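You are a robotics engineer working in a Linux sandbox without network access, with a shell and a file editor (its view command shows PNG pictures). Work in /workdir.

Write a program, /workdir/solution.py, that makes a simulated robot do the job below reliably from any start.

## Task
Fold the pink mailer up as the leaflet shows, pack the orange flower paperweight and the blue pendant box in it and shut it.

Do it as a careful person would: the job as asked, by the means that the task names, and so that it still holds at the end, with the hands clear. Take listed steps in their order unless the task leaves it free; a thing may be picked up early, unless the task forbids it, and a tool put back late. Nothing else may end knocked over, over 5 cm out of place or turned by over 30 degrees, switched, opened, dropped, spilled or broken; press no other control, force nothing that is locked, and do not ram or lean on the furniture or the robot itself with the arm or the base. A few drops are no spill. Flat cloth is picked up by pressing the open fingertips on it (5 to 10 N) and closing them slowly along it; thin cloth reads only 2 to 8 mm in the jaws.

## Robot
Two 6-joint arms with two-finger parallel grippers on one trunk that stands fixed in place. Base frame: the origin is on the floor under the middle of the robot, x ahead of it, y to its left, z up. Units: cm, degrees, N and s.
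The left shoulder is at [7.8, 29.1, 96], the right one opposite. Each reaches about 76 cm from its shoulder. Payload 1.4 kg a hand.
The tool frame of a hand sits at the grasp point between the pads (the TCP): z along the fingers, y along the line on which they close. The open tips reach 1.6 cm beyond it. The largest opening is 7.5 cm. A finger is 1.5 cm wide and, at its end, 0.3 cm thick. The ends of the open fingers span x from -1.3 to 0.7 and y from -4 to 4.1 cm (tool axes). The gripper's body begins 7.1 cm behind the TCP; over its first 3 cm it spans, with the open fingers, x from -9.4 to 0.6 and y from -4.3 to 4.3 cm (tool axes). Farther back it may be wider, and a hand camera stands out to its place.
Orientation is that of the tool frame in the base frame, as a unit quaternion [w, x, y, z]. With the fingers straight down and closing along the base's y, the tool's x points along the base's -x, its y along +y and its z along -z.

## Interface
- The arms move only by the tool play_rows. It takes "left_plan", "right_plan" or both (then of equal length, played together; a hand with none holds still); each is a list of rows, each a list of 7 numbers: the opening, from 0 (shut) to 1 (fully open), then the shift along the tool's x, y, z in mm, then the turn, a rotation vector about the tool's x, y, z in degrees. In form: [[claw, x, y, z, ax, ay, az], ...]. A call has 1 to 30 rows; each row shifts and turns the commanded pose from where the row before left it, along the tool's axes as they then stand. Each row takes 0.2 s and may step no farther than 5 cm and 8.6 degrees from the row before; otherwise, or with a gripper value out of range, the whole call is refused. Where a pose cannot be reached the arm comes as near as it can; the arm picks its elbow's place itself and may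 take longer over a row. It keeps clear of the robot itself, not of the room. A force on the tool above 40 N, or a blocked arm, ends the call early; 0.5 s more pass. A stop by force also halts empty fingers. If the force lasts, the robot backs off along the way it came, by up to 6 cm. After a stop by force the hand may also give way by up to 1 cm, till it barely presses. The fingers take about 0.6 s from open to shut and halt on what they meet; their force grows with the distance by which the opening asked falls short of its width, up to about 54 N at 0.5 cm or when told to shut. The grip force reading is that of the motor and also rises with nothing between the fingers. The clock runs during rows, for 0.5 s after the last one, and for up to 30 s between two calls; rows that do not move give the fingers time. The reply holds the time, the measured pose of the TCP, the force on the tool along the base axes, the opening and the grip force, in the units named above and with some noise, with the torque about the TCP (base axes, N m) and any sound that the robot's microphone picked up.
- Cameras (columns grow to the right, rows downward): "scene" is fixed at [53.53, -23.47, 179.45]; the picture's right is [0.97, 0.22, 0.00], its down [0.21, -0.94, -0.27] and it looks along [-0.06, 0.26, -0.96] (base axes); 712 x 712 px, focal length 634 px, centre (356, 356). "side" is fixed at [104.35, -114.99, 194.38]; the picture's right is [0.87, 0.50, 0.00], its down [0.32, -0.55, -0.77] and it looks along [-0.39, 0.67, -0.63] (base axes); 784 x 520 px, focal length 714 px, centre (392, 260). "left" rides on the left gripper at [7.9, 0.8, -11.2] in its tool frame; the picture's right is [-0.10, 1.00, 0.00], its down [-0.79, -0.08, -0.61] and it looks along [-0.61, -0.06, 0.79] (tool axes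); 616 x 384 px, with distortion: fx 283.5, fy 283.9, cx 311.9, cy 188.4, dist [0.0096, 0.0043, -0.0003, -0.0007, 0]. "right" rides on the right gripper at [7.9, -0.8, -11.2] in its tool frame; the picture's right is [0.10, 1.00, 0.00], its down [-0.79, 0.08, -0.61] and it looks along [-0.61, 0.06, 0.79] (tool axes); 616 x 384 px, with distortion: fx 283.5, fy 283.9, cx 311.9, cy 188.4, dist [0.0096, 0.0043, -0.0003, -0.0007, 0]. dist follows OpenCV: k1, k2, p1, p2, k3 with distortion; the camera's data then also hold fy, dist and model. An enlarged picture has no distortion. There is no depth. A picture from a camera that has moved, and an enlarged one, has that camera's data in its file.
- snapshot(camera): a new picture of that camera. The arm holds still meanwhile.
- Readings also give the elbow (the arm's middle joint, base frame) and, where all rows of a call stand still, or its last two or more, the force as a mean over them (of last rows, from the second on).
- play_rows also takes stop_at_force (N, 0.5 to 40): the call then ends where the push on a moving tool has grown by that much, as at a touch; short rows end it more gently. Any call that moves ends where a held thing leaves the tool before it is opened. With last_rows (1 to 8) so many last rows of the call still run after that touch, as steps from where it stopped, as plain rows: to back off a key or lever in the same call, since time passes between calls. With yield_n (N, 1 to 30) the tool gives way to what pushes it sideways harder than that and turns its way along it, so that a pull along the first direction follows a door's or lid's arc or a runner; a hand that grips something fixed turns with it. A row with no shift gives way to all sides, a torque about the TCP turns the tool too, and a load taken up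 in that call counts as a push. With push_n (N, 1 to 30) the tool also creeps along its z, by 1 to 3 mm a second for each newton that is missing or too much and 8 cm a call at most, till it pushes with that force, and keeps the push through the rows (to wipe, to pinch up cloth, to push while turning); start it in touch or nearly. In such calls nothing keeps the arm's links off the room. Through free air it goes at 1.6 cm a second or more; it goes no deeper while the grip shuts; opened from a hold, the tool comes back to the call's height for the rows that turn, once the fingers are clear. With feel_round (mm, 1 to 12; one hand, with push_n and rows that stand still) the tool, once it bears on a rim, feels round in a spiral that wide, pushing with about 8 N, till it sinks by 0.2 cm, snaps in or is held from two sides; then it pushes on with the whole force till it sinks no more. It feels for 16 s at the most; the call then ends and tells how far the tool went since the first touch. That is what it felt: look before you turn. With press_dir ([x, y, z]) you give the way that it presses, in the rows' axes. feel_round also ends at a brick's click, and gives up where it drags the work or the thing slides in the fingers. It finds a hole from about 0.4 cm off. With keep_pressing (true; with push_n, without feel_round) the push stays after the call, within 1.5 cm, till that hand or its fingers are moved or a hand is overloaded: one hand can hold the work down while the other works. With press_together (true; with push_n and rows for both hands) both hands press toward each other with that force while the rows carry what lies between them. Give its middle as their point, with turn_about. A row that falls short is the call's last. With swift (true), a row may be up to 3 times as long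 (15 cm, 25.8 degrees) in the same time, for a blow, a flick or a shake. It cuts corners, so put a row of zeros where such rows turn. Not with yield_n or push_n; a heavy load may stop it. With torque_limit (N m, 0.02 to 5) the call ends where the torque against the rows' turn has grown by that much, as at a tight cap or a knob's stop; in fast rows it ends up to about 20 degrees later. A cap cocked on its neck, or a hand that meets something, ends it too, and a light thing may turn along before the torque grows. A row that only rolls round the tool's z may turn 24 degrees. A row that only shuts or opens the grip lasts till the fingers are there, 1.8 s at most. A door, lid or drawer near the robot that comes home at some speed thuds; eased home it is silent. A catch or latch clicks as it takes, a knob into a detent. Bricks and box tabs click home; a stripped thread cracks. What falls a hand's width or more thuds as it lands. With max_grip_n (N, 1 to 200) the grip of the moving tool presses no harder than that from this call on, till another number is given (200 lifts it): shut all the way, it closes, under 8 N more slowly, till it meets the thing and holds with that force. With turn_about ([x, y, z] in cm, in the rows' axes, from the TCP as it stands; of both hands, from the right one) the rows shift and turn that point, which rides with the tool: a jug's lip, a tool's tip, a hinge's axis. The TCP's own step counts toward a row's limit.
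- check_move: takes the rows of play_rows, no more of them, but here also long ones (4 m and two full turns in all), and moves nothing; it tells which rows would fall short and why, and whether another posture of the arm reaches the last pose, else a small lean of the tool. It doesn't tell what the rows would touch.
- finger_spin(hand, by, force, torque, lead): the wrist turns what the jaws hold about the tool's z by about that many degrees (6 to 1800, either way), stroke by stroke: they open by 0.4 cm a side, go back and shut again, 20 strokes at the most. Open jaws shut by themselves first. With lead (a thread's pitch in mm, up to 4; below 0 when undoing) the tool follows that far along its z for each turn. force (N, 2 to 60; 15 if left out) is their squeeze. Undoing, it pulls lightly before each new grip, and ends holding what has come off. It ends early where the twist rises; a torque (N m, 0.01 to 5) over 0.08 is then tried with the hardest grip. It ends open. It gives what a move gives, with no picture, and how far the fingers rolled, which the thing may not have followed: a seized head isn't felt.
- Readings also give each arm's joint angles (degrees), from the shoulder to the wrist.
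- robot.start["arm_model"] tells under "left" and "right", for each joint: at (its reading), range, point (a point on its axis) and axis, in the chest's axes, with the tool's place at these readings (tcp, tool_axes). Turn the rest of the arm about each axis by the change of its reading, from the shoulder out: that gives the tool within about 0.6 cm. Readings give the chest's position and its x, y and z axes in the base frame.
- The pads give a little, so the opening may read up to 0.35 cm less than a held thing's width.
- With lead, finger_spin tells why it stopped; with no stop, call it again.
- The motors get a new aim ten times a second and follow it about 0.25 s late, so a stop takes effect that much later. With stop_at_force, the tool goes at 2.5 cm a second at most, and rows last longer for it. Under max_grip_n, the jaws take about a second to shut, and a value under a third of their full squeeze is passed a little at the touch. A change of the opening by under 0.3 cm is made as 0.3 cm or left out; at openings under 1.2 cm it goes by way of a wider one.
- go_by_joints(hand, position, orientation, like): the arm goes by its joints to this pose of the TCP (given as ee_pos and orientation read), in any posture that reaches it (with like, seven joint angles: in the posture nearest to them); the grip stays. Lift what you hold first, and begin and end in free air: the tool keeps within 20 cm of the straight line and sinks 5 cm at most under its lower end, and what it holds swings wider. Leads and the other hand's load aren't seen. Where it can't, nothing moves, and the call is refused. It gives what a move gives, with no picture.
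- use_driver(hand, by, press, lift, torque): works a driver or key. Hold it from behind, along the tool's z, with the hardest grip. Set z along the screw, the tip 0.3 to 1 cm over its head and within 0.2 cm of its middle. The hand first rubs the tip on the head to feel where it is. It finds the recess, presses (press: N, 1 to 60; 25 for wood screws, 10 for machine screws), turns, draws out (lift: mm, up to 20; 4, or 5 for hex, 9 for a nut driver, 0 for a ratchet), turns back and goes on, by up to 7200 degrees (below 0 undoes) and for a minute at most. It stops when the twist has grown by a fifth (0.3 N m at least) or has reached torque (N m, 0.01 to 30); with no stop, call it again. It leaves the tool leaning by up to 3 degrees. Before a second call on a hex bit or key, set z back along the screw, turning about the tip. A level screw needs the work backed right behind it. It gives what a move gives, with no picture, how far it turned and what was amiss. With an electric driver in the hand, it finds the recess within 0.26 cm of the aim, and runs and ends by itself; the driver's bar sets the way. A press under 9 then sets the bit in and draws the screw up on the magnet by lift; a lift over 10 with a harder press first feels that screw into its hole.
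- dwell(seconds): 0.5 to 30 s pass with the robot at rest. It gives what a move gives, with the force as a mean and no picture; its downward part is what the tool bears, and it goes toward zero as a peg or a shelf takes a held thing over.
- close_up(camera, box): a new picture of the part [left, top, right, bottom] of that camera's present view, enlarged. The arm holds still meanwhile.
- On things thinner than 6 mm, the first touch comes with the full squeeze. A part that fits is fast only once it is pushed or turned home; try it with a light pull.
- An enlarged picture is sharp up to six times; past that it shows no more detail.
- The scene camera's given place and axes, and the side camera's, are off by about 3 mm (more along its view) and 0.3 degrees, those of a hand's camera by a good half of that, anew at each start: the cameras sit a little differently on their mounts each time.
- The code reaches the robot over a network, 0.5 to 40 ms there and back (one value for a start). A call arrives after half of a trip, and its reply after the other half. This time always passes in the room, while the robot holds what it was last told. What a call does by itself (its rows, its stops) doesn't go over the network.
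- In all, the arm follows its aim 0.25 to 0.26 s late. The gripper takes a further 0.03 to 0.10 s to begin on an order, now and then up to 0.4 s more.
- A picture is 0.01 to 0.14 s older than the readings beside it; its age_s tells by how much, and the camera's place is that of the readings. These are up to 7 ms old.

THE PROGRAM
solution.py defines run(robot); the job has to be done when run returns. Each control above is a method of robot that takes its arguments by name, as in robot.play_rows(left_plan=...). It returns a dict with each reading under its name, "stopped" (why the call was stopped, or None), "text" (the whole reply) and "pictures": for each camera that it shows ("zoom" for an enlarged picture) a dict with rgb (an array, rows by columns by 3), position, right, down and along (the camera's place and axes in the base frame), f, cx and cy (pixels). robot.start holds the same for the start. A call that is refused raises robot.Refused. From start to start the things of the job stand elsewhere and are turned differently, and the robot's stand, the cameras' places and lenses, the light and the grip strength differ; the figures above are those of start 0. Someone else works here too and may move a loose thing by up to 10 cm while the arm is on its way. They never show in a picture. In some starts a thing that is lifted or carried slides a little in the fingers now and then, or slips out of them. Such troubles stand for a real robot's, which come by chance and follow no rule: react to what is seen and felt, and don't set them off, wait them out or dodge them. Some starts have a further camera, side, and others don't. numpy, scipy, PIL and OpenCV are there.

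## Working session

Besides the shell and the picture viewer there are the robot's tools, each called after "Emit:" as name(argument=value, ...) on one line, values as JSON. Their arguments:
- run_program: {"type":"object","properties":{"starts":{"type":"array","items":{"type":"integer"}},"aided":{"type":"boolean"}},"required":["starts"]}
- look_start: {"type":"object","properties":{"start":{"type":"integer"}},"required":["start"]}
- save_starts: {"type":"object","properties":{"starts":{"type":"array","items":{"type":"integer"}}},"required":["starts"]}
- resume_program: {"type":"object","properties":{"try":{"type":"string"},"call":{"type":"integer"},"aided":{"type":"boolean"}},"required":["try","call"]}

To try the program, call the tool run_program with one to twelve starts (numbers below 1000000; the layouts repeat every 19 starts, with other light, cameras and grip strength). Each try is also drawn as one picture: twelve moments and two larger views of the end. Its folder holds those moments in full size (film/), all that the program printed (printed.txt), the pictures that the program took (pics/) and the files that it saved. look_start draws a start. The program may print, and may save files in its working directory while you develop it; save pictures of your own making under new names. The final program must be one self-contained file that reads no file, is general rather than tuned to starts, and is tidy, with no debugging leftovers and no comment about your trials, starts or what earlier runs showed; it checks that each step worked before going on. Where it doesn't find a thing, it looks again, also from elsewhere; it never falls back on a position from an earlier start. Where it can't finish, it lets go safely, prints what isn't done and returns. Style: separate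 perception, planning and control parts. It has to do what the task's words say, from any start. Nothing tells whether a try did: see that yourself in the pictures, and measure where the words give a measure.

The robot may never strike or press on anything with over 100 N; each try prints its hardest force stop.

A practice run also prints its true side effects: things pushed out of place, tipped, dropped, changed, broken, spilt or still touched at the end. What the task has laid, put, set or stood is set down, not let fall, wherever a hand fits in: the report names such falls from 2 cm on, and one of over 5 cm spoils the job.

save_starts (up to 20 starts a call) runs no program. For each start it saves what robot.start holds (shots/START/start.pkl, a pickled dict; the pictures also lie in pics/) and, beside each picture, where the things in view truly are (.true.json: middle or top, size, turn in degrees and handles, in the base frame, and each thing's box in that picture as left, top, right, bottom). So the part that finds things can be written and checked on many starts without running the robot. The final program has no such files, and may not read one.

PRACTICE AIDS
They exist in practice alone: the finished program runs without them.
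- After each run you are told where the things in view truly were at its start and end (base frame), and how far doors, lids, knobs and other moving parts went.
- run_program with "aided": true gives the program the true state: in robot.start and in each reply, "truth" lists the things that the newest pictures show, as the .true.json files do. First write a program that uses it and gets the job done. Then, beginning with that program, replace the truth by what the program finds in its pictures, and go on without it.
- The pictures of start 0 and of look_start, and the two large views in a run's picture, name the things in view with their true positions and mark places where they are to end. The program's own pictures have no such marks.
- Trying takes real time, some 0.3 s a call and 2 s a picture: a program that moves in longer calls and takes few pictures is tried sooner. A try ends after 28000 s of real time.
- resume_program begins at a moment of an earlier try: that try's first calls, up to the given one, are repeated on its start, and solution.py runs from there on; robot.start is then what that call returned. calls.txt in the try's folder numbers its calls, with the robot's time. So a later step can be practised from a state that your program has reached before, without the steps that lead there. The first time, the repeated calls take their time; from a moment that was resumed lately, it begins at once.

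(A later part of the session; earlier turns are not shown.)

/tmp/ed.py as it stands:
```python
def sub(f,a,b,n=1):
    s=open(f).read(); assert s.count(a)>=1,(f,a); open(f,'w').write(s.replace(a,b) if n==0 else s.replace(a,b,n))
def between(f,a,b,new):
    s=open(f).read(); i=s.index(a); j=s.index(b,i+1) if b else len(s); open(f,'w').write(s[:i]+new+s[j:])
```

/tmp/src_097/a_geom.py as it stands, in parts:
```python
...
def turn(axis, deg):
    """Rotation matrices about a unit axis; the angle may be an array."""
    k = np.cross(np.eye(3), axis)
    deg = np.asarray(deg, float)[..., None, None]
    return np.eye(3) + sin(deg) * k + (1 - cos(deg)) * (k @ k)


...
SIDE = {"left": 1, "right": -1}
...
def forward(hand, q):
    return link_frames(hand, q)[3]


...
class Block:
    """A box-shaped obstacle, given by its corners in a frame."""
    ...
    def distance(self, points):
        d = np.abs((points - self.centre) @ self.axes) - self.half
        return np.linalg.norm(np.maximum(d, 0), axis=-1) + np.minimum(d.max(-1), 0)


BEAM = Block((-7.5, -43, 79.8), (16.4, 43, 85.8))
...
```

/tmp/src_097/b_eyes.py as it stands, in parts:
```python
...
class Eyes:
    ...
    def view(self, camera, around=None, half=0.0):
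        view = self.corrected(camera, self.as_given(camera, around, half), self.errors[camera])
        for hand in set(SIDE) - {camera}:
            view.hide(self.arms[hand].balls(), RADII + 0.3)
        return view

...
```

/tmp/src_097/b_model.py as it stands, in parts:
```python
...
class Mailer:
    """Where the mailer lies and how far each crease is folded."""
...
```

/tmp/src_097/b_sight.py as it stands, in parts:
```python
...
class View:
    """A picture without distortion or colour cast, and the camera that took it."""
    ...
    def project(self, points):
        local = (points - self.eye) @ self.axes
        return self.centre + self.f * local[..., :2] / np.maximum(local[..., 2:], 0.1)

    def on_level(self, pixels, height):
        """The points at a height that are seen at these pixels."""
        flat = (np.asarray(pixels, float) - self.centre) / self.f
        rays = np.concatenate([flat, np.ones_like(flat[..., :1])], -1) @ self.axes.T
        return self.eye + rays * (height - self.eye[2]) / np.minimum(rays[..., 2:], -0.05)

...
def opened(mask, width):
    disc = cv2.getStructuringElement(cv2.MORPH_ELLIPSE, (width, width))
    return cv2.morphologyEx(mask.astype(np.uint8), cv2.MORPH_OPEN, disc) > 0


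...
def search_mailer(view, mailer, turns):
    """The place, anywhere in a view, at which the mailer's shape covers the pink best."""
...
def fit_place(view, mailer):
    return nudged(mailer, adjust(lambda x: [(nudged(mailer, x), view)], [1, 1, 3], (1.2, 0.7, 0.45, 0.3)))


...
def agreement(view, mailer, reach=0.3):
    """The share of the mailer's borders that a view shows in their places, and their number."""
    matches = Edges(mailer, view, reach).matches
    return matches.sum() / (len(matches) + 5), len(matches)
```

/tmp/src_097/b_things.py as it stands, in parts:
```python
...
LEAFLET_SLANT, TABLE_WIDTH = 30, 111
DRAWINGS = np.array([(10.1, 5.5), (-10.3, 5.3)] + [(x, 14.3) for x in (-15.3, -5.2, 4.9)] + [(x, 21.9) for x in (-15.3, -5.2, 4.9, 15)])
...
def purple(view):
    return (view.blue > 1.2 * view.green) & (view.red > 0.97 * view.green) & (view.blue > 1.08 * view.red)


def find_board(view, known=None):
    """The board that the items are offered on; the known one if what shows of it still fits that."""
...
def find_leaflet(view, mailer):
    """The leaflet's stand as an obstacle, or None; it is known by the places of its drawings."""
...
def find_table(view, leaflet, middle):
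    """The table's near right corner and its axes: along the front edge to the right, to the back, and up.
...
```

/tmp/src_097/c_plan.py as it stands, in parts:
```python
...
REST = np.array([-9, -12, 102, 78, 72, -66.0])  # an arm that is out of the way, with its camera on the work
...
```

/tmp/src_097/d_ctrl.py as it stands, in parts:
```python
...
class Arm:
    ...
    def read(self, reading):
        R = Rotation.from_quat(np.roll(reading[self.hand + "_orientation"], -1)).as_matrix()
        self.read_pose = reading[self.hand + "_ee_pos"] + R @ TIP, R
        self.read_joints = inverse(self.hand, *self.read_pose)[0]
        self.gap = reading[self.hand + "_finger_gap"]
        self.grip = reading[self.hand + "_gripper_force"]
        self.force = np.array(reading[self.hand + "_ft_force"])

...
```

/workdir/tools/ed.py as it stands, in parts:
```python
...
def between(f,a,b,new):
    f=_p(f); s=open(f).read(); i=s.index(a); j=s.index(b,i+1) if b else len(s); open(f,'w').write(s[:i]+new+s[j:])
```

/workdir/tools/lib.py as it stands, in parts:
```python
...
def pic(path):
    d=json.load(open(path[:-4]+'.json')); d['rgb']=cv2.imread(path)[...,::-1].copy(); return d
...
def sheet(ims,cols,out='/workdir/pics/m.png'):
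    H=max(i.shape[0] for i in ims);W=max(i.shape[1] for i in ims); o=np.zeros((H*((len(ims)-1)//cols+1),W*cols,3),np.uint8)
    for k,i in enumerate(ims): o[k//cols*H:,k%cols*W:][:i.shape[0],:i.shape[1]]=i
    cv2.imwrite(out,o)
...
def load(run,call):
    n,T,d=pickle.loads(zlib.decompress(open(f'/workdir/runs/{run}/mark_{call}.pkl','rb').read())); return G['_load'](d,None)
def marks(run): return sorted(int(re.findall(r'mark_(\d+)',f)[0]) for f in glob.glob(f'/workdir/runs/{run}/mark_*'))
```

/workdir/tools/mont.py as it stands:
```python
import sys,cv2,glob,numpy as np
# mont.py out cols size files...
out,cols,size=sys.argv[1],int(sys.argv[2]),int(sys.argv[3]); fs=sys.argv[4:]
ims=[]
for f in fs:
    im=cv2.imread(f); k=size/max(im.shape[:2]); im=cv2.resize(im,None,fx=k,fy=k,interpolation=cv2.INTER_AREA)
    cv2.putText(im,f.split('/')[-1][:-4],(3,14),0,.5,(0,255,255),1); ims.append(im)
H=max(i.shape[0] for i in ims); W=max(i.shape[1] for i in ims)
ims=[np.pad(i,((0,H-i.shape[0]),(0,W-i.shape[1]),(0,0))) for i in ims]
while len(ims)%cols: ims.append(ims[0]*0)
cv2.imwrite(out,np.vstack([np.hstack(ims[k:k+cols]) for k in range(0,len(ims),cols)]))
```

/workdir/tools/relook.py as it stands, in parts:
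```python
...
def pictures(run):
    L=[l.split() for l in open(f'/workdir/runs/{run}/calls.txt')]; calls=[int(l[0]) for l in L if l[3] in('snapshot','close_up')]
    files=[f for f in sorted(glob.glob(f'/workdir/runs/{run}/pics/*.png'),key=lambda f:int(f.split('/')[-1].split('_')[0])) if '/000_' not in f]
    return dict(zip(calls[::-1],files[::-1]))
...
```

```bash
cd /workdir && cat > tools/surv.py <<'EOF'
"""surv.py starts: survey perception on saved start pictures against the known layouts (in the mailer's frame)"""
import sys; sys.path.insert(0,'/workdir/tools')
from lib import *
L=pickle.load(open('/workdir/pics/layouts.pkl','rb'))
def truth(s,path=None):
    T={t['name']:t for t in json.load(open(f'/workdir/shots/{s}/pics/000_scene.true.json'))['things']} if 0 else json.load(open(f'/workdir/shots/{s}/pics/000_scene.true.json'))
    return T
def one(s,path=None):
    v=View(pic(path or f'/workdir/shots/{s}/pics/000_scene.png')); o,yaw,b,leaf,(corner,axes),items=L[s%19]
    m=fit_place(v,search_mailer(v,Mailer((40,0),-90),range(-180,180,4))); m0=Mailer(o,yaw)
    to=lambda p: m0.origin+((p-m.origin)@m.axes)@m0.axes.T
    lf=find_leaflet(v,m); out='%d L%d dm %s dyaw %.1f agree %.2f'%(s,s%19,(m.origin-m0.origin)[:2].round(1),m.yaw-m0.yaw,agreement(v,m,.5)[0])
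    ang=lambda A:np.degrees(np.arctan2(A[1,0],A[0,0]))
    if lf is None: out+=' NO LEAFLET'
    else:
        c,ax=find_table(v,lf,m.origin); out+=' leaf %s %.0f table %s %.0f'%((to(lf.centre)-leaf['centre'])[:2].round(1),ang(lf.axes)-ang(leaf['axes'])-m.yaw+m0.yaw,((to(c)-corner)@axes)[:2].round(1),ang(ax)-ang(axes)-m.yaw+m0.yaw)
    bd=find_board(v); out+=' board '+('NONE' if bd is None else str((to(bd.foot)-b[0])[:2].round(1)))
    return out
if __name__=='__main__':
    from multiprocessing import Pool
    for o in Pool(2).map(one,range(int(sys.argv[1]),int(sys.argv[2]))): print(o)
EOF
OMP_NUM_THREADS=1 timeout 550 python3 tools/surv.py 1000 1040
```

```text
1000 L12 dm [ 0.5 -0.7] dyaw 0.1 agree 0.95 leaf [-0.  -0.3] -0 table [-0.5 -0.4] -0 board [-0.3 -0.1]
1001 L13 dm [-0.4 -0.2] dyaw 0.2 agree 0.92 leaf [0.1 0.3] 3 table [ 0.4 -0.7] -0 board [ 0.  -2.7]
1002 L14 dm [-0.7  1. ] dyaw 0.3 agree 0.80 leaf [-0.2  0.9] 1 table [-0.6 -2.1] -3 board [0.1 0. ]
1003 L15 dm [ 0.5 -0.3] dyaw 0.2 agree 0.66 leaf [-0.   1.3] 5 table [ 0.7 -1.2] -1 board [-0.  -0.3]
1004 L16 dm [ 0.1 -0.1] dyaw 0.0 agree 0.89 leaf [-0.1  0.4] 1 table [-8.7 -0.9] -1 board [ 0.1 -0. ]
1005 L17 dm [0.2 2. ] dyaw 0.6 agree 0.96 leaf [0.1 0.4] 1 table [-0.4 -0.8] -1 board [-0.1 -0.1]
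1006 L18 dm [0.4 0.3] dyaw -0.0 agree 0.94 leaf [0.1 0. ] 1 table [ 0.4 -0. ] 0 board [-0.1 -0.1]
1007 L0 dm [0.2 0.2] dyaw 0.0 agree 0.91 leaf [0.3 0.3] -0 table [-0.6 -0.3] -0 board [ 0.  -0.1]
1008 L1 dm [0.5 0.2] dyaw -0.1 agree 0.96 leaf [-0.   0.6] 2 table [-0.3  0. ] 0 board [ 0.1 -0.1]
1009 L2 dm [-0.7 -1. ] dyaw -0.3 agree 0.86 leaf [-0.6  0.2] 2 table [-1.1 -0.2] -2 board [-0.1  0.1]
1010 L3 dm [-0.2 -1.4] dyaw -0.7 agree 0.82 leaf [-0.3  0.4] 2 table [0.2 0.4] 1 board [0.1 0.2]
1011 L4 dm [0.8 0.5] dyaw 0.6 agree 0.90 leaf [ 0.1 -0.8] 0 table [-0.9 -1.1] -1 board [-0.5 -0.3]
1012 L5 dm [-0.6  0. ] dyaw -0.4 agree 0.91 leaf [-0.   0.3] 1 table [-1.4 -0. ] 0 board [0.  0.2]
1013 L6 dm [ 0.2 -0.6] dyaw 0.5 agree 0.95 leaf [-0.2 -0.3] -0 table [-3.1 -0.5] -1 board [0.  0.1]
1014 L7 dm [-0.3  0.2] dyaw -0.2 agree 0.85 leaf [0.  0.1] 1 table [-0.5 -0.6] -1 board [-0. -0.]
1015 L8 dm [ 0.3 -0.7] dyaw -0.0 agree 0.92 leaf [-0.4  0.1] 2 table [-1.5 -0.2] -1 board [-0.2  0.2]
1016 L9 dm [-0.2  0.8] dyaw -0.4 agree 0.81 leaf [ 0.3 -0.2] 0 table [-0.6 -1.3] -1 board [ 0.  -0.2]
1017 L10 dm [-0.3 -0.2] dyaw -0.3 agree 0.83 leaf [0.  0.3] 1 table [12.9  9.9] 5 board [-0.  -0.2]
1018 L11 dm [1.1 0.2] dyaw -0.4 agree 0.88 leaf [0.1 0.5] 0 table [-1.9  0.3] 0 board [ 0.  -0.1]
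1019 L12 dm [-0.5 -0.7] dyaw -0.1 agree 0.92 leaf [0.1 0.6] 2 table [-0.5 -0.1] 0 board [-0.3 -0.1]
1020 L13 dm [-0.6 -1. ] dyaw -0.0 agree 0.90 leaf [-0.  0.] 0 table [-5.5 -0.5] 0 board NONE
1021 L14 dm [-0.2  0.4] dyaw 0.1 agree 0.91 leaf [0.  0.7] 1 table [-0.6 -1.9] -4 board [ 0. -0.]
1022 L15 dm [-1.  0.] dyaw 0.3 agree 0.94 leaf [0.1 1.2] 5 table [-0.3 -1.2] -1 board [-0. -0.]
1023 L16 dm [-0.6 -0.2] dyaw -0.0 agree 0.94 leaf [-0.1  0.6] 2 table [0.6 0.2] 0 board [ 0.1 -0.1]
1024 L17 dm [0.4 1.3] dyaw 0.2 agree 0.87 leaf [-0.1  0.9] 4 table [-0.6 -1.4] -1 board [ 0.  -0.1]
1025 L18 dm [0.7 0.4] dyaw -0.1 agree 0.83 leaf [ 0.3 -0. ] 0 table [0.5 0. ] 0 board [-0.1 -0.1]
1026 L0 dm [ 0.  -0.2] dyaw 0.0 agree 0.95 leaf [0.1 0.4] 1 table [-0.6 -0.3] -0 board [-0.  -0.1]
1027 L1 dm [-0.1  0.9] dyaw -0.3 agree 0.96 leaf [0.1 0.3] 1 table [-0.3  0.2] 0 board [-0. -0.]
1028 L2 dm [-0.4 -1.4] dyaw -0.2 agree 0.79 leaf [0. 1.] 4 table [-0.1 -0.3] -2 board [ 0.1 -0. ]
1029 L3 dm [-0.2  0.1] dyaw -0.4 agree 0.94 leaf [-0.3  0.4] 1 table [0.3 1.2] 1 board [0.1 0.2]
1030 L4 dm [-0.2  0.1] dyaw 0.0 agree 0.96 leaf [-0.2 -0.5] 1 table [-1.  -1.4] -1 board [-0.5 -0.3]
1031 L5 dm [-0.9 -0.4] dyaw -0.2 agree 0.77 leaf [ 0.4 -0.3] 1 table [-0.7 12.8] -2 board [0.  0.2]
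1032 L6 dm [ 0.7 -0.6] dyaw 0.2 agree 0.87 leaf [ 0.2 -0.2] -0 table [-1.  -0.3] -1 board [ 0. -0.]
1033 L7 dm [0.6 0.4] dyaw 0.0 agree 0.83 leaf [0.1 0.1] 1 table [-0.6 -0.8] -1 board [-0. -0.]
1034 L8 dm [ 0.5 -0.8] dyaw -0.0 agree 0.95 leaf [-0.3  0.3] 2 table [-0.5 -0.2] -1 board [-0.1  0. ]
1035 L9 dm [-0.3 -0.9] dyaw -0.6 agree 0.93 leaf [0.4 0.5] 3 table [-0.6 -1.2] -0 board [-0.  -0.1]
1036 L10 dm [ 0.1 -1. ] dyaw 0.1 agree 0.87 leaf [ 0.1 -0.2] 2 table [ 8.7 -0.2] 1 board [-0.1 -0.2]
1037 L11 dm [0.6 0.3] dyaw -0.6 agree 0.81 leaf [0.6 0.6] 2 table [-0.1 -0.5] -0 board [ 0.1 -0.1]
1038 L12 dm [-0.  -0.7] dyaw 0.4 agree 0.88 leaf [0.1 0.7] 3 table [-5.6 -0.7] -0 board [-0.2 -0.2]
1039 L13 dm [ 0.5 -0.7] dyaw 0.2 agree 0.94 leaf [-0.2  0.3] 2 table [-0.6  0.2] -0 board [ 0.  -2.7]
```

```bash
cd /workdir && cat tools/relook.py; grep -n "def plan_viewpoint" -A32 src/e_move.py; grep -n "def plan_tour" -A30 src/e_move.py | head -45; ls runs/097_start65/pics | grep png | head -24 | tr '\n' ' '; grep -n "BEAM\|MAST" src/a_geom.py src/b_model.py
```

```text
"""replays the pictures of a look"""
import os; os.environ['OMP_NUM_THREADS']=os.environ['OPENBLAS_NUM_THREADS']='1'
import sys; sys.path.insert(0,'/workdir/tools')
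from lib import *
def pictures(run):
    L=[l.split() for l in open(f'/workdir/runs/{run}/calls.txt')]; calls=[int(l[0]) for l in L if l[3] in('snapshot','close_up')]
    files=[f for f in sorted(glob.glob(f'/workdir/runs/{run}/pics/*.png'),key=lambda f:int(f.split('/')[-1].split('_')[0])) if '/000_' not in f]
    return dict(zip(calls[::-1],files[::-1]))
class Replay:
    def __init__(s,files): s.files=list(files)
    def snapshot(s,camera): return {'pictures':{camera:pic(s.files.pop(0))}}
    def close_up(s,camera,box): return {'pictures':{'zoom':pic(s.files.pop(0))}}
def view(job,camera,file):
    job.eyes.robot=Replay([file]); job.eyes.window=lambda *a:None; return job.eyes.view(camera)
def truth(run,call): return marked(run,call)
def look_views(run,call):
    job=load(run,call); P=pictures(run); c=call-('scene' in P[call].split('/')[-1])
    return job,[view(job,cam,P[k]) for cam,k in zip(('scene','left','right'),range(c-2,c+1))],[P[k] for k in range(c-2,c+1)]
13:def plan_viewpoint(scene, hand, target, distance):
14-    """A pose from which a hand's camera looks steeply down on a point."""
15-    place = lambda R: target - R @ (HAND_CAMERA + distance * HAND_SIGHT)
16-    liking = lambda R: (angle_between(R @ HAND_SIGHT, -Z) / 6) ** 2
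17-    return plan_alone(scene, hand, [Station(place, liking, FULL_GAP)])
18-
19-
20-def plan_tour(scene, hand, count=7):
21-    """Poses, as unlike each other as can be, from which a hand's camera sees the flat blank."""
22-    R = ATTITUDES[angle_between(ATTITUDES @ HAND_SIGHT, -Z) < 48]
23-    tips = scene.mailer.at(0, 3) + np.random.default_rng(0).uniform(-5, 5, (len(R), 3)) * [1, 1, 0] - R @ (HAND_CAMERA + 28 * HAND_SIGHT)
24-    q, spare = inverse(hand, tips, R)
25-    room = scene.clearance(arm_balls(hand, q, FULL_GAP), other=RESTING[OTHER[hand]])
26-    q = q[(spare > 9) & (room > 2.5) & (tips[:, 2] > TABLE + 8)]
27-    postures = [REST]
28-    while len(postures) <= min(count, len(q)):
29-        postures.append(q[np.linalg.norm(q[:, None] - postures, axis=-1).min(1).argmax()])
30-    return [Pose(*forward(hand, posture), FULL_GAP) for posture in sorted(postures[1:], key=lambda posture: -posture[5])]
31-
32-
33-def stride(a, b):
34-    """How far the mailer's parts go between two places."""
35-    return np.linalg.norm((np.asarray(a) - b) * [1, 1, 0.3], axis=-1)
36-
37-
38-def plan_leg(scene, goal, longest):
39-    """Places that lead the mailer part of the way to a goal, round the other things."""
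40-    start = scene.mailer.place
41-    goal = np.r_[goal[:2], start[2] + wrap(goal[2] - start[2])]
42-    vias = (start + goal) / 2 + np.r_[[[0, 0, 0]], np.random.default_rng(0).normal(0, [6, 7, 18], (160, 3))]
43-    paths = np.r_[np.linspace(start, vias, 7)[:-1], np.linspace(vias, goal, 7)]
44-    room = scene.room_for(paths)
45-    need = np.minimum(np.minimum(room[0] + 0.4 * stride(paths, start), room[-1] + 0.4 * stride(paths, goal)), 2)
20:def plan_tour(scene, hand, count=7):
21-    """Poses, as unlike each other as can be, from which a hand's camera sees the flat blank."""
22-    R = ATTITUDES[angle_between(ATTITUDES @ HAND_SIGHT, -Z) < 48]
23-    tips = scene.mailer.at(0, 3) + np.random.default_rng(0).uniform(-5, 5, (len(R), 3)) * [1, 1, 0] - R @ (HAND_CAMERA + 28 * HAND_SIGHT)
24-    q, spare = inverse(hand, tips, R)
25-    room = scene.clearance(arm_balls(hand, q, FULL_GAP), other=RESTING[OTHER[hand]])
26-    q = q[(spare > 9) & (room > 2.5) & (tips[:, 2] > TABLE + 8)]
27-    postures = [REST]
28-    while len(postures) <= min(count, len(q)):
29-        postures.append(q[np.linalg.norm(q[:, None] - postures, axis=-1).min(1).argmax()])
30-    return [Pose(*forward(hand, posture), FULL_GAP) for posture in sorted(postures[1:], key=lambda posture: -posture[5])]
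31-
32-
33-def stride(a, b):
34-    """How far the mailer's parts go between two places."""
35-    return np.linalg.norm((np.asarray(a) - b) * [1, 1, 0.3], axis=-1)
36-
37-
38-def plan_leg(scene, goal, longest):
39-    """Places that lead the mailer part of the way to a goal, round the other things."""
40-    start = scene.mailer.place
41-    goal = np.r_[goal[:2], start[2] + wrap(goal[2] - start[2])]
42-    vias = (start + goal) / 2 + np.r_[[[0, 0, 0]], np.random.default_rng(0).normal(0, [6, 7, 18], (160, 3))]
43-    paths = np.r_[np.linspace(start, vias, 7)[:-1], np.linspace(vias, goal, 7)]
44-    room = scene.room_for(paths)
45-    need = np.minimum(np.minimum(room[0] + 0.4 * stride(paths, start), room[-1] + 0.4 * stride(paths, goal)), 2)
46-    gone = np.cumsum(np.r_[np.zeros((1, len(vias))), stride(paths[1:], paths[:-1])], 0)
47-    best = (gone[-1] + 6 * np.maximum(need - room, 0).sum(0) + np.maximum(30 - paths[6, :, 0], 0)).argmin()
48-    length = gone[-1, best] / np.ceil(gone[-1, best] / longest)
49-    return np.array([np.interp(np.linspace(0, length, 5), gone[:, best], values) for values in paths[:, best].T]).T
50-
000_left.png 000_right.png 000_scene.png 000_side.png 004_scene.png 007_zoom.png 008_zoom.png 012_left.png 016_left.png 020_left.png 024_left.png 028_left.png 031_left.png 035_left.png 041_right.png 044_right.png 048_right.png 051_right.png 055_right.png 059_right.png 062_right.png 065_zoom.png 069_zoom.png 070_zoom.png src/a_geom.py:196:BEAM = Block((-7.5, -43, 79.8), (16.4, 43, 85.8))
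src/a_geom.py:197:MAST = Block((-7, -5, 85), (3, 5, 160))
```

```bash
cd /workdir && ./py 200 <<'EOF'
from relook import *
L=pickle.load(open('/workdir/pics/layouts.pkl','rb'))
job=load('097_start65',marks('097_start65')[0])
E=job.eyes
for hand in SIDE:
    tip,R=forward(hand,REST); place,axes=E.mounts[hand]; v=copy.copy(E.lenses[hand]); v.eye,v.axes=tip+R@place,R@axes
    print(hand,tip.round(),v.eye.round(),v.axes.T.round(2))
    for s in range(19):
        b=Block((0,0,0),(1,1,1)); b.__dict__.update(L[s][3]); foot=b.centre-b.axes@(b.half*[0,1,1])
        P=v.project(foot+np.insert(DRAWINGS,1,0,1)@b.axes.T); print(s,foot[:2].round(),np.int32(P.min(0)),np.int32(P.max(0)),end=' | ')
    print()
P=pictures('097_start65'); print(list(P.items())[-22:])
EOF
python3 tools/mont.py pics/m.png 4 480 runs/097_start65/pics/0{12,20,28,35}_left.png runs/097_start65/pics/0{41,48,55,62}_right.png runs/097_start65/pics/0{69,70}_zoom.png
```

```text
left [ 31.  32. 102.] [ 24.  42. 111.] [[ 0.89  0.45  0.1 ]
 [ 0.16 -0.51  0.85]
 [ 0.43 -0.74 -0.52]]
0 [55. 36.] [ 502 -214] [899 153] | 1 [57. 32.] [481 -92] [796 176] | 2 [57. 33.] [474 -95] [848 186] | 3 [72. 25.] [447  90] [684 240] | 4 [59. 35.] [ 509 -133] [913 169] | 5 [57. 31.] [417   6] [735 218] | 6 [67.  7.] [377 149] [529 264] | 7 [73. 24.] [459  85] [699 237] | 8 [59. 25.] [450  19] [627 196] | 9 [78. 13.] [434 139] [611 256] | 10 [56. -3.] [324 165] [440 273] | 11 [53. 37.] [ 490 -312] [1046  155] | 12 [45. 39.] [ 450 -699] [1307  143] | 13 [66. 26.] [433  68] [688 234] | 14 [52. 36.] [ 464 -204] [969 174] | 15 [48. 33.] [ 417 -150] [816 189] | 16 [62. 25.] [446  37] [682 218] | 17 [50. 31.] [ 435 -123] [770 185] | 18 [73.  8.] [404 149] [559 262] | 
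right [ 31. -32. 102.] [ 25. -42. 111.] [[-0.89  0.44 -0.1 ]
 [ 0.16  0.51  0.85]
 [ 0.43  0.74 -0.52]]
0 [55. 36.] [288 240] [385 303] | 1 [57. 32.] [276 235] [375 301] | 2 [57. 33.] [271 234] [366 302] | 3 [72. 25.] [207 219] [286 292] | 4 [59. 35.] [273 240] [369 303] | 5 [57. 31.] [268 223] [339 297] | 6 [67.  7.] [161 184] [274 278] | 7 [73. 24.] [201 221] [293 294] | 8 [59. 25.] [259 229] [364 296] | 9 [78. 13.] [153 205] [258 285] | 10 [56. -3.] [155 150] [292 267] | 11 [53. 37.] [293 240] [387 305] | 12 [45. 39.] [318 238] [407 306] | 13 [66. 26.] [229 219] [306 293] | 14 [52. 36.] [289 236] [379 304] | 15 [48. 33.] [296 228] [383 302] | 16 [62. 25.] [239 223] [339 296] | 17 [50. 31.] [288 230] [386 301] | 18 [73.  8.] [148 193] [264 281] | 
[(58, '/workdir/runs/097_start65/pics/072_scene.png'), (57, '/workdir/runs/097_start65/pics/071_zoom.png'), (56, '/workdir/runs/097_start65/pics/070_zoom.png'), (55, '/workdir/runs/097_start65/pics/069_zoom.png'), (52, '/workdir/runs/097_start65/pics/065_zoom.png'), (50, '/workdir/runs/097_start65/pics/062_right.png'), (47, '/workdir/runs/097_start65/pics/059_right.png'), (44, '/workdir/runs/097_start65/pics/055_right.png'), (41, '/workdir/runs/097_start65/pics/051_right.png'), (38, '/workdir/runs/097_start65/pics/048_right.png'), (35, '/workdir/runs/097_start65/pics/044_right.png'), (32, '/workdir/runs/097_start65/pics/041_right.png'), (28, '/workdir/runs/097_start65/pics/035_left.png'), (25, '/workdir/runs/097_start65/pics/031_left.png'), (22, '/workdir/runs/097_start65/pics/028_left.png'), (19, '/workdir/runs/097_start65/pics/024_left.png'), (16, '/workdir/runs/097_start65/pics/020_left.png'), (13, '/workdir/runs/097_start65/pics/016_left.png'), (10, '/workdir/runs/097_start65/pics/012_left.png'), (7, '/workdir/runs/097_start65/pics/008_zoom.png'),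 (6, '/workdir/runs/097_start65/pics/007_zoom.png'), (3, '/workdir/runs/097_start65/pics/004_scene.png')]
```

View /workdir/pics/m.png

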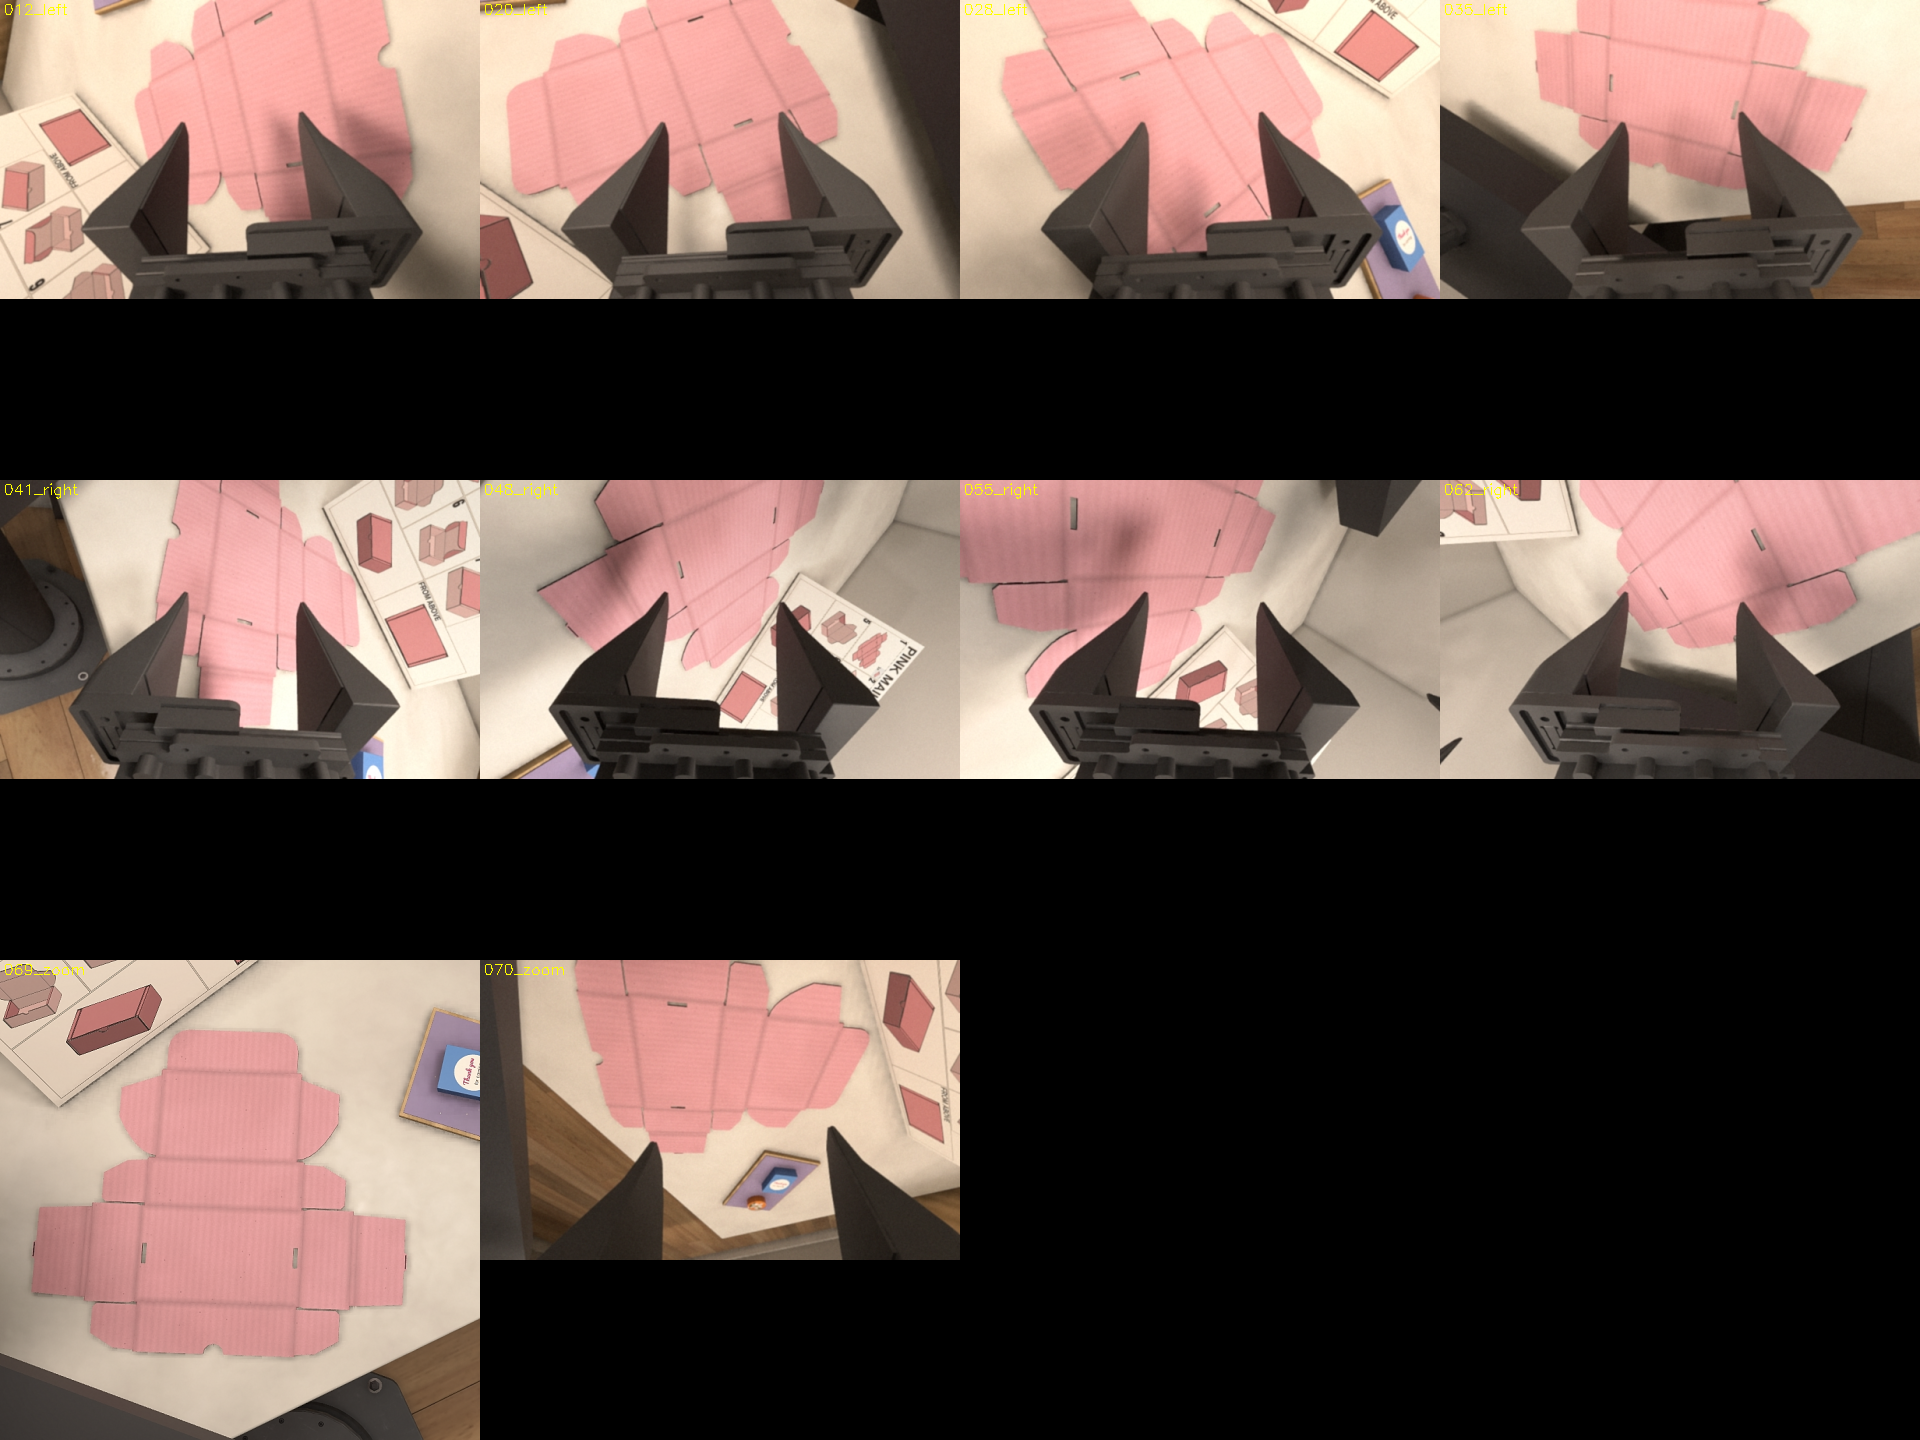

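```bash
cd /workdir
./py 300 <<'EOF'
from ed import *
between('b_things','def find_table(view, leaflet, middle):','    return max(options, key=lambda option: option[0])[1:]','''def table_layers(view):
    """Where a view shows the table's top, and where what lies beyond its edges; the robot's beam is neither."""
    board = cv2.dilate(np.uint8(opened(purple(view), 5)), np.ones((31, 31))) > 0
    wood = opened((view.vivid > 0.2) & (view.green > 1.1 * view.blue), 7) & ~board
    pixels = np.dstack(np.indices(view.size[::-1])[::-1])
    beam = np.minimum(*(BEAM.distance(view.on_level(pixels, BEAM.centre[2] + s * BEAM.half[2])) for s in (1, -1))) < 2
    top = cv2.blur(np.float32((view.bright > 0.6) & (view.vivid < 0.15)), (3, 3))
    return top, np.maximum(wood, 0.35 * (opened(view.bright < 0.4, 7) & ~beam))


def find_table(views, leaflet, middle):
    """The table's near right corner and its axes: along the front edge to the right, to the back, and up.

    Where the right edge is out of view, it is reckoned from a place that is about midway along the table.
    """
    facing = round(np.degrees(np.arctan2(leaflet.axes[1, 0], leaflet.axes[0, 0])))
    layers = [(view, table_layers(view)) for view in views]
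    along, back, options = np.arange(80, -40.0, -1), np.arange(-40, 60.0), []
    for yaw in range(facing - 25, facing + 26):
        axes = turn(Z, yaw)
        places = middle + along[:, None, None] * axes[:, 0] + back[:, None] * axes[:, 1]
        on, off = np.moveaxis([[view.read(layer, view.project(places)) for layer in pair] for view, pair in layers], 1, 0)
        right, front = (on[:, 2:] * off[:, :-2]).max(0).sum(1)[:40], (on[..., 2:] * off[..., :-2]).max(0).sum(0)[:40]
        right = np.maximum(right, 8 * (along[1:41] == TABLE_WIDTH // 2))
        options.append((right.max() + front.max(), places[right.argmax() + 1, front.argmax() + 1], axes))
''')
EOF
tail -12 src/b_things.py; sed -i 's/find_table(v,lf/find_table([v],lf/' tools/surv.py; cat tools/ed.py; grep -n "class Block" -A16 src/a_geom.py
```

```text
    """
    facing = round(np.degrees(np.arctan2(leaflet.axes[1, 0], leaflet.axes[0, 0])))
    layers = [(view, table_layers(view)) for view in views]
    along, back, options = np.arange(80, -40.0, -1), np.arange(-40, 60.0), []
    for yaw in range(facing - 25, facing + 26):
        axes = turn(Z, yaw)
        places = middle + along[:, None, None] * axes[:, 0] + back[:, None] * axes[:, 1]
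        on, off = np.moveaxis([[view.read(layer, view.project(places)) for layer in pair] for view, pair in layers], 1, 0)
        right, front = (on[:, 2:] * off[:, :-2]).max(0).sum(1)[:40], (on[..., 2:] * off[..., :-2]).max(0).sum(0)[:40]
        right = np.maximum(right, 8 * (along[1:41] == TABLE_WIDTH // 2))
        options.append((right.max() + front.max(), places[right.argmax() + 1, front.argmax() + 1], axes))
    return max(options, key=lambda option: option[0])[1:]
def _p(f): return f if '/' in f or '.' in f else f'/workdir/src/{f}.py'
def sub(f,a,b,n=1):
    f=_p(f); s=open(f).read(); assert s.count(a)>=1,(f,a); open(f,'w').write(s.replace(a,b) if n==0 else s.replace(a,b,n))
def between(f,a,b,new):
    f=_p(f); s=open(f).read(); i=s.index(a); j=s.index(b,i+1) if b else len(s); open(f,'w').write(s[:i]+new+s[j:])
183:class Block:
184-    """A box-shaped obstacle, given by its corners in a frame."""
185-
186-    def __init__(self, low, high, origin=(0, 0, 0), axes=np.eye(3)):
187-        low, high = np.array(low, float), np.array(high, float)
188-        self.axes, self.half = axes, (high - low) / 2
189-        self.centre = origin + axes @ (low + high) / 2
190-
191-    def distance(self, points):
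192-        d = np.abs((points - self.centre) @ self.axes) - self.half
193-        return np.linalg.norm(np.maximum(d, 0), axis=-1) + np.minimum(d.max(-1), 0)
194-
195-
196-BEAM = Block((-7.5, -43, 79.8), (16.4, 43, 85.8))
197-MAST = Block((-7, -5, 85), (3, 5, 160))
198-LEFT_SHOULDER = Block((1, 25.5, 85), (11.5, 34.5, 101))
```

```bash
cd /workdir && OMP_NUM_THREADS=1 timeout 550 python3 tools/surv.py 1000 1040 | sed 's/dm.*table/table/; s/board.*//' | paste - - - -
```

```text
1000 L12 table [-0.5 -0.4] -0 	1001 L13 table [ 0.4 -0.7] -0 	1002 L14 table [-0.6 -2.1] -3 	1003 L15 table [ 0.7 -1.2] -1 
1004 L16 table [-8.2  0.1] 1 	1005 L17 table [-0.4 -0.8] -1 	1006 L18 table [ 0.4 -0. ] 0 	1007 L0 table [-0.6 -0.3] -0 
1008 L1 table [-0.3  0. ] 0 	1009 L2 table [-0.   0.9] 1 	1010 L3 table [0.2 0.4] 1 	1011 L4 table [-0.9 -1.1] -1 
1012 L5 table [-2.7 17.4] 8 	1013 L6 table [-3.1 -0.5] -1 	1014 L7 table [-0.5 -0.6] -1 	1015 L8 table [-0.1 -0.1] 0 
1016 L9 table [-0.6 -1.3] -1 	1017 L10 table [13.1  7.9] 5 	1018 L11 table [-1.9  0.3] 0 	1019 L12 table [-0.5 -0.1] 0 
1020 L13 table [-5.5 -0.5] 0 	1021 L14 table [-0.6 -1.9] -4 	1022 L15 table [-0.3 -1.2] -1 	1023 L16 table [0.6 0.2] 0 
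1024 L17 table [-0.6 -1.4] -1 	1025 L18 table [0.5 0. ] 0 	1026 L0 table [-0.6 -0.3] -0 	1027 L1 table [-0.3  0.2] 0 
1028 L2 table [-0.1 -0.3] -2 	1029 L3 table [0.3 1.2] 1 	1030 L4 table [-1.  -1.4] -1 	1031 L5 table [-0.7 12.8] -2 
1032 L6 table [-1.  -0.3] -1 	1033 L7 table [-0.6 -0.8] -1 	1034 L8 table [-0.5 -0.2] -1 	1035 L9 table [-0.6 -1.2] -0 
1036 L10 table [ 8.7 -0.2] 1 	1037 L11 table [-0.1 -0.5] -0 	1038 L12 table [-5.6 -0.7] -0 	1039 L13 table [-0.6  0.2] -0 
```

```bash
cd /workdir && ./py 300 <<'EOF'
from lib import *
ims=[]
for s in (1012,1017,1031):
    p=f'/workdir/shots/{s}/pics/000_scene.png'; v=View(pic(p)); m=fit_place(v,search_mailer(v,Mailer((40,0),-90),range(-180,180,4)))
    c,ax=find_table([v],find_leaflet(v,m),m.origin); im=cv2.imread(p); top,off=table_layers(v)
    cv2.polylines(im,[np.int32(v.project(np.array([c-111*ax[:,0],c,c+60*ax[:,1]])))],False,(0,0,255),2)
    im[...,1]=np.where(off>0,im[...,1]//2+off*127,im[...,1]); ims.append(cv2.resize(im,(560,560)))
sheet(ims,3)
EOF
```

```text
(no output)
```

View /workdir/pics/m.png

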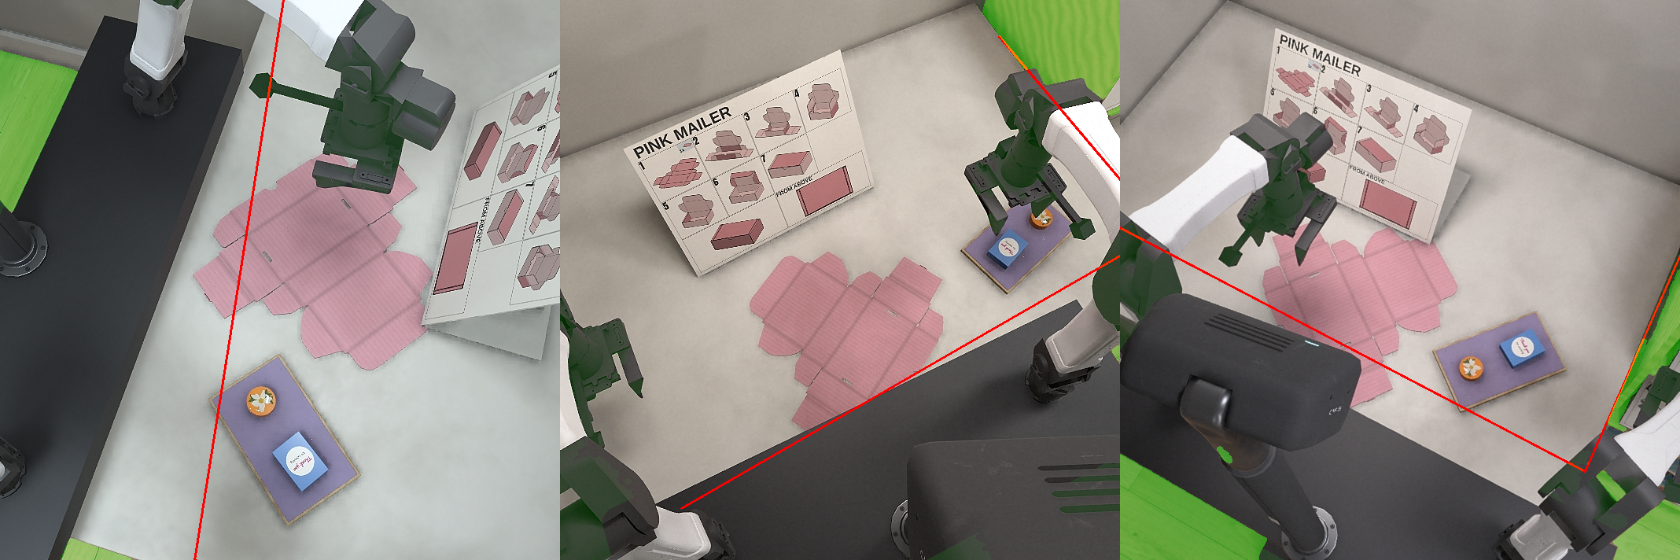

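```bash
cd /workdir && ./py 300 <<'EOF'
from ed import *
between('b_things','def table_layers(view):',None,'''def table_layers(view):
    """Where a view shows the table's top, and where what lies beyond its edges."""
    board = cv2.dilate(np.uint8(opened(purple(view), 5)), np.ones((31, 31))) > 0
    wood = opened((view.vivid > 0.2) & (view.green > 1.1 * view.blue), 7) & ~board
    top = cv2.blur(np.float32((view.bright > 0.6) & (view.vivid < 0.15)), (3, 3))
    return top, np.maximum(wood, 0.35 * opened(view.bright < 0.4, 7)), top * (1 - view.hidden)


def find_table(views, leaflet, middle):
    """The table's near right corner and its axes: along the front edge to the right, to the back, and up.

    Where the right edge is out of view, it is reckoned from a place that is about midway along the table.
    Where the front edge is, it is put just before all that shows of the top.
    """
    facing = round(np.degrees(np.arctan2(leaflet.axes[1, 0], leaflet.axes[0, 0])))
    layers = [(view, table_layers(view)) for view in views]
    along, back, options = np.arange(80, -40.0, -1), np.arange(-45, 55.0), []
    for yaw in range(facing - 25, facing + 26):
        axes = turn(Z, yaw)
        places = middle + along[:, None, None] * axes[:, 0] + back[:, None] * axes[:, 1]
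        on, off, bare = np.moveaxis([[view.read(layer, view.project(places)) for layer in some] for view, some in layers], 1, 0)
        right, front = (on[:, 2:] * off[:, :-2]).max(0).sum(1)[:40], (on[..., 2:] * off[..., :-2]).max(0).sum(0)[:45]
        right = np.maximum(right, 8 * (along[1:41] == TABLE_WIDTH // 2))
        front += 0.05 * back[:45] - np.convolve(bare.max(0).sum(0), [0] + [0.15] * 6)[:45]
        options.append((right.max() + front.max(), places[right.argmax() + 1, front.argmax() + 1], axes))
    return max(options, key=lambda option: option[0])[1:]
''')
EOF
OMP_NUM_THREADS=1 timeout 550 python3 tools/surv.py 1000 1040 | sed 's/dm.*table/table/; s/board.*//' | paste - - - -
```

```text
1000 L12 table [-0.5 -0.4] -0 	1001 L13 table [ 0.4 -0.7] -0 	1002 L14 table [-0.6 -2.1] -3 	1003 L15 table [ 0.7 -1.2] -1 
1004 L16 table [-8.9 -1.8] -2 	1005 L17 table [-0.4 -0.8] -1 	1006 L18 table [ 0.4 -0. ] 0 	1007 L0 table [-0.6 -0.3] -0 
1008 L1 table [-0.3  0. ] 0 	1009 L2 table [-1.1 -0.2] -2 	1010 L3 table [0.2 0.4] 1 	1011 L4 table [-0.9 -1.1] -1 
1012 L5 table [-1.4 -0. ] 0 	1013 L6 table [-3.1 -0.5] -1 	1014 L7 table [-0.5 -0.6] -1 	1015 L8 table [-1.5 -0.2] -1 
1016 L9 table [-0.9 -1.4] -2 	1017 L10 table [14.3 -6. ] 5 	1018 L11 table [-1.9  0.3] 0 	1019 L12 table [-0.5 -0.1] 0 
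1020 L13 table [-5.5 -0.5] 0 	1021 L14 table [-0.6 -1.9] -4 	1022 L15 table [-0.3 -1.2] -1 	1023 L16 table [0.6 0.2] 0 
1024 L17 table [-0.6 -0.4] -1 	1025 L18 table [0.5 0. ] 0 	1026 L0 table [-0.6 -0.3] -0 	1027 L1 table [-0.3  0.2] 0 
1028 L2 table [-0.1 -0.3] -2 	1029 L3 table [0.3 1.2] 1 	1030 L4 table [-1.  -1.4] -1 	1031 L5 table [-1.2 -3.1] -2 
1032 L6 table [-1.  -0.3] -1 	1033 L7 table [-0.6 -0.8] -1 	1034 L8 table [-0.5 -0.2] -1 	1035 L9 table [-0.6 -1.2] -0 
1036 L10 table [ 8.7 -0.2] 1 	1037 L11 table [-0.1 -0.5] -0 	1038 L12 table [-5.6 -0.7] -0 	1039 L13 table [-0.6  0.2] -0 
```

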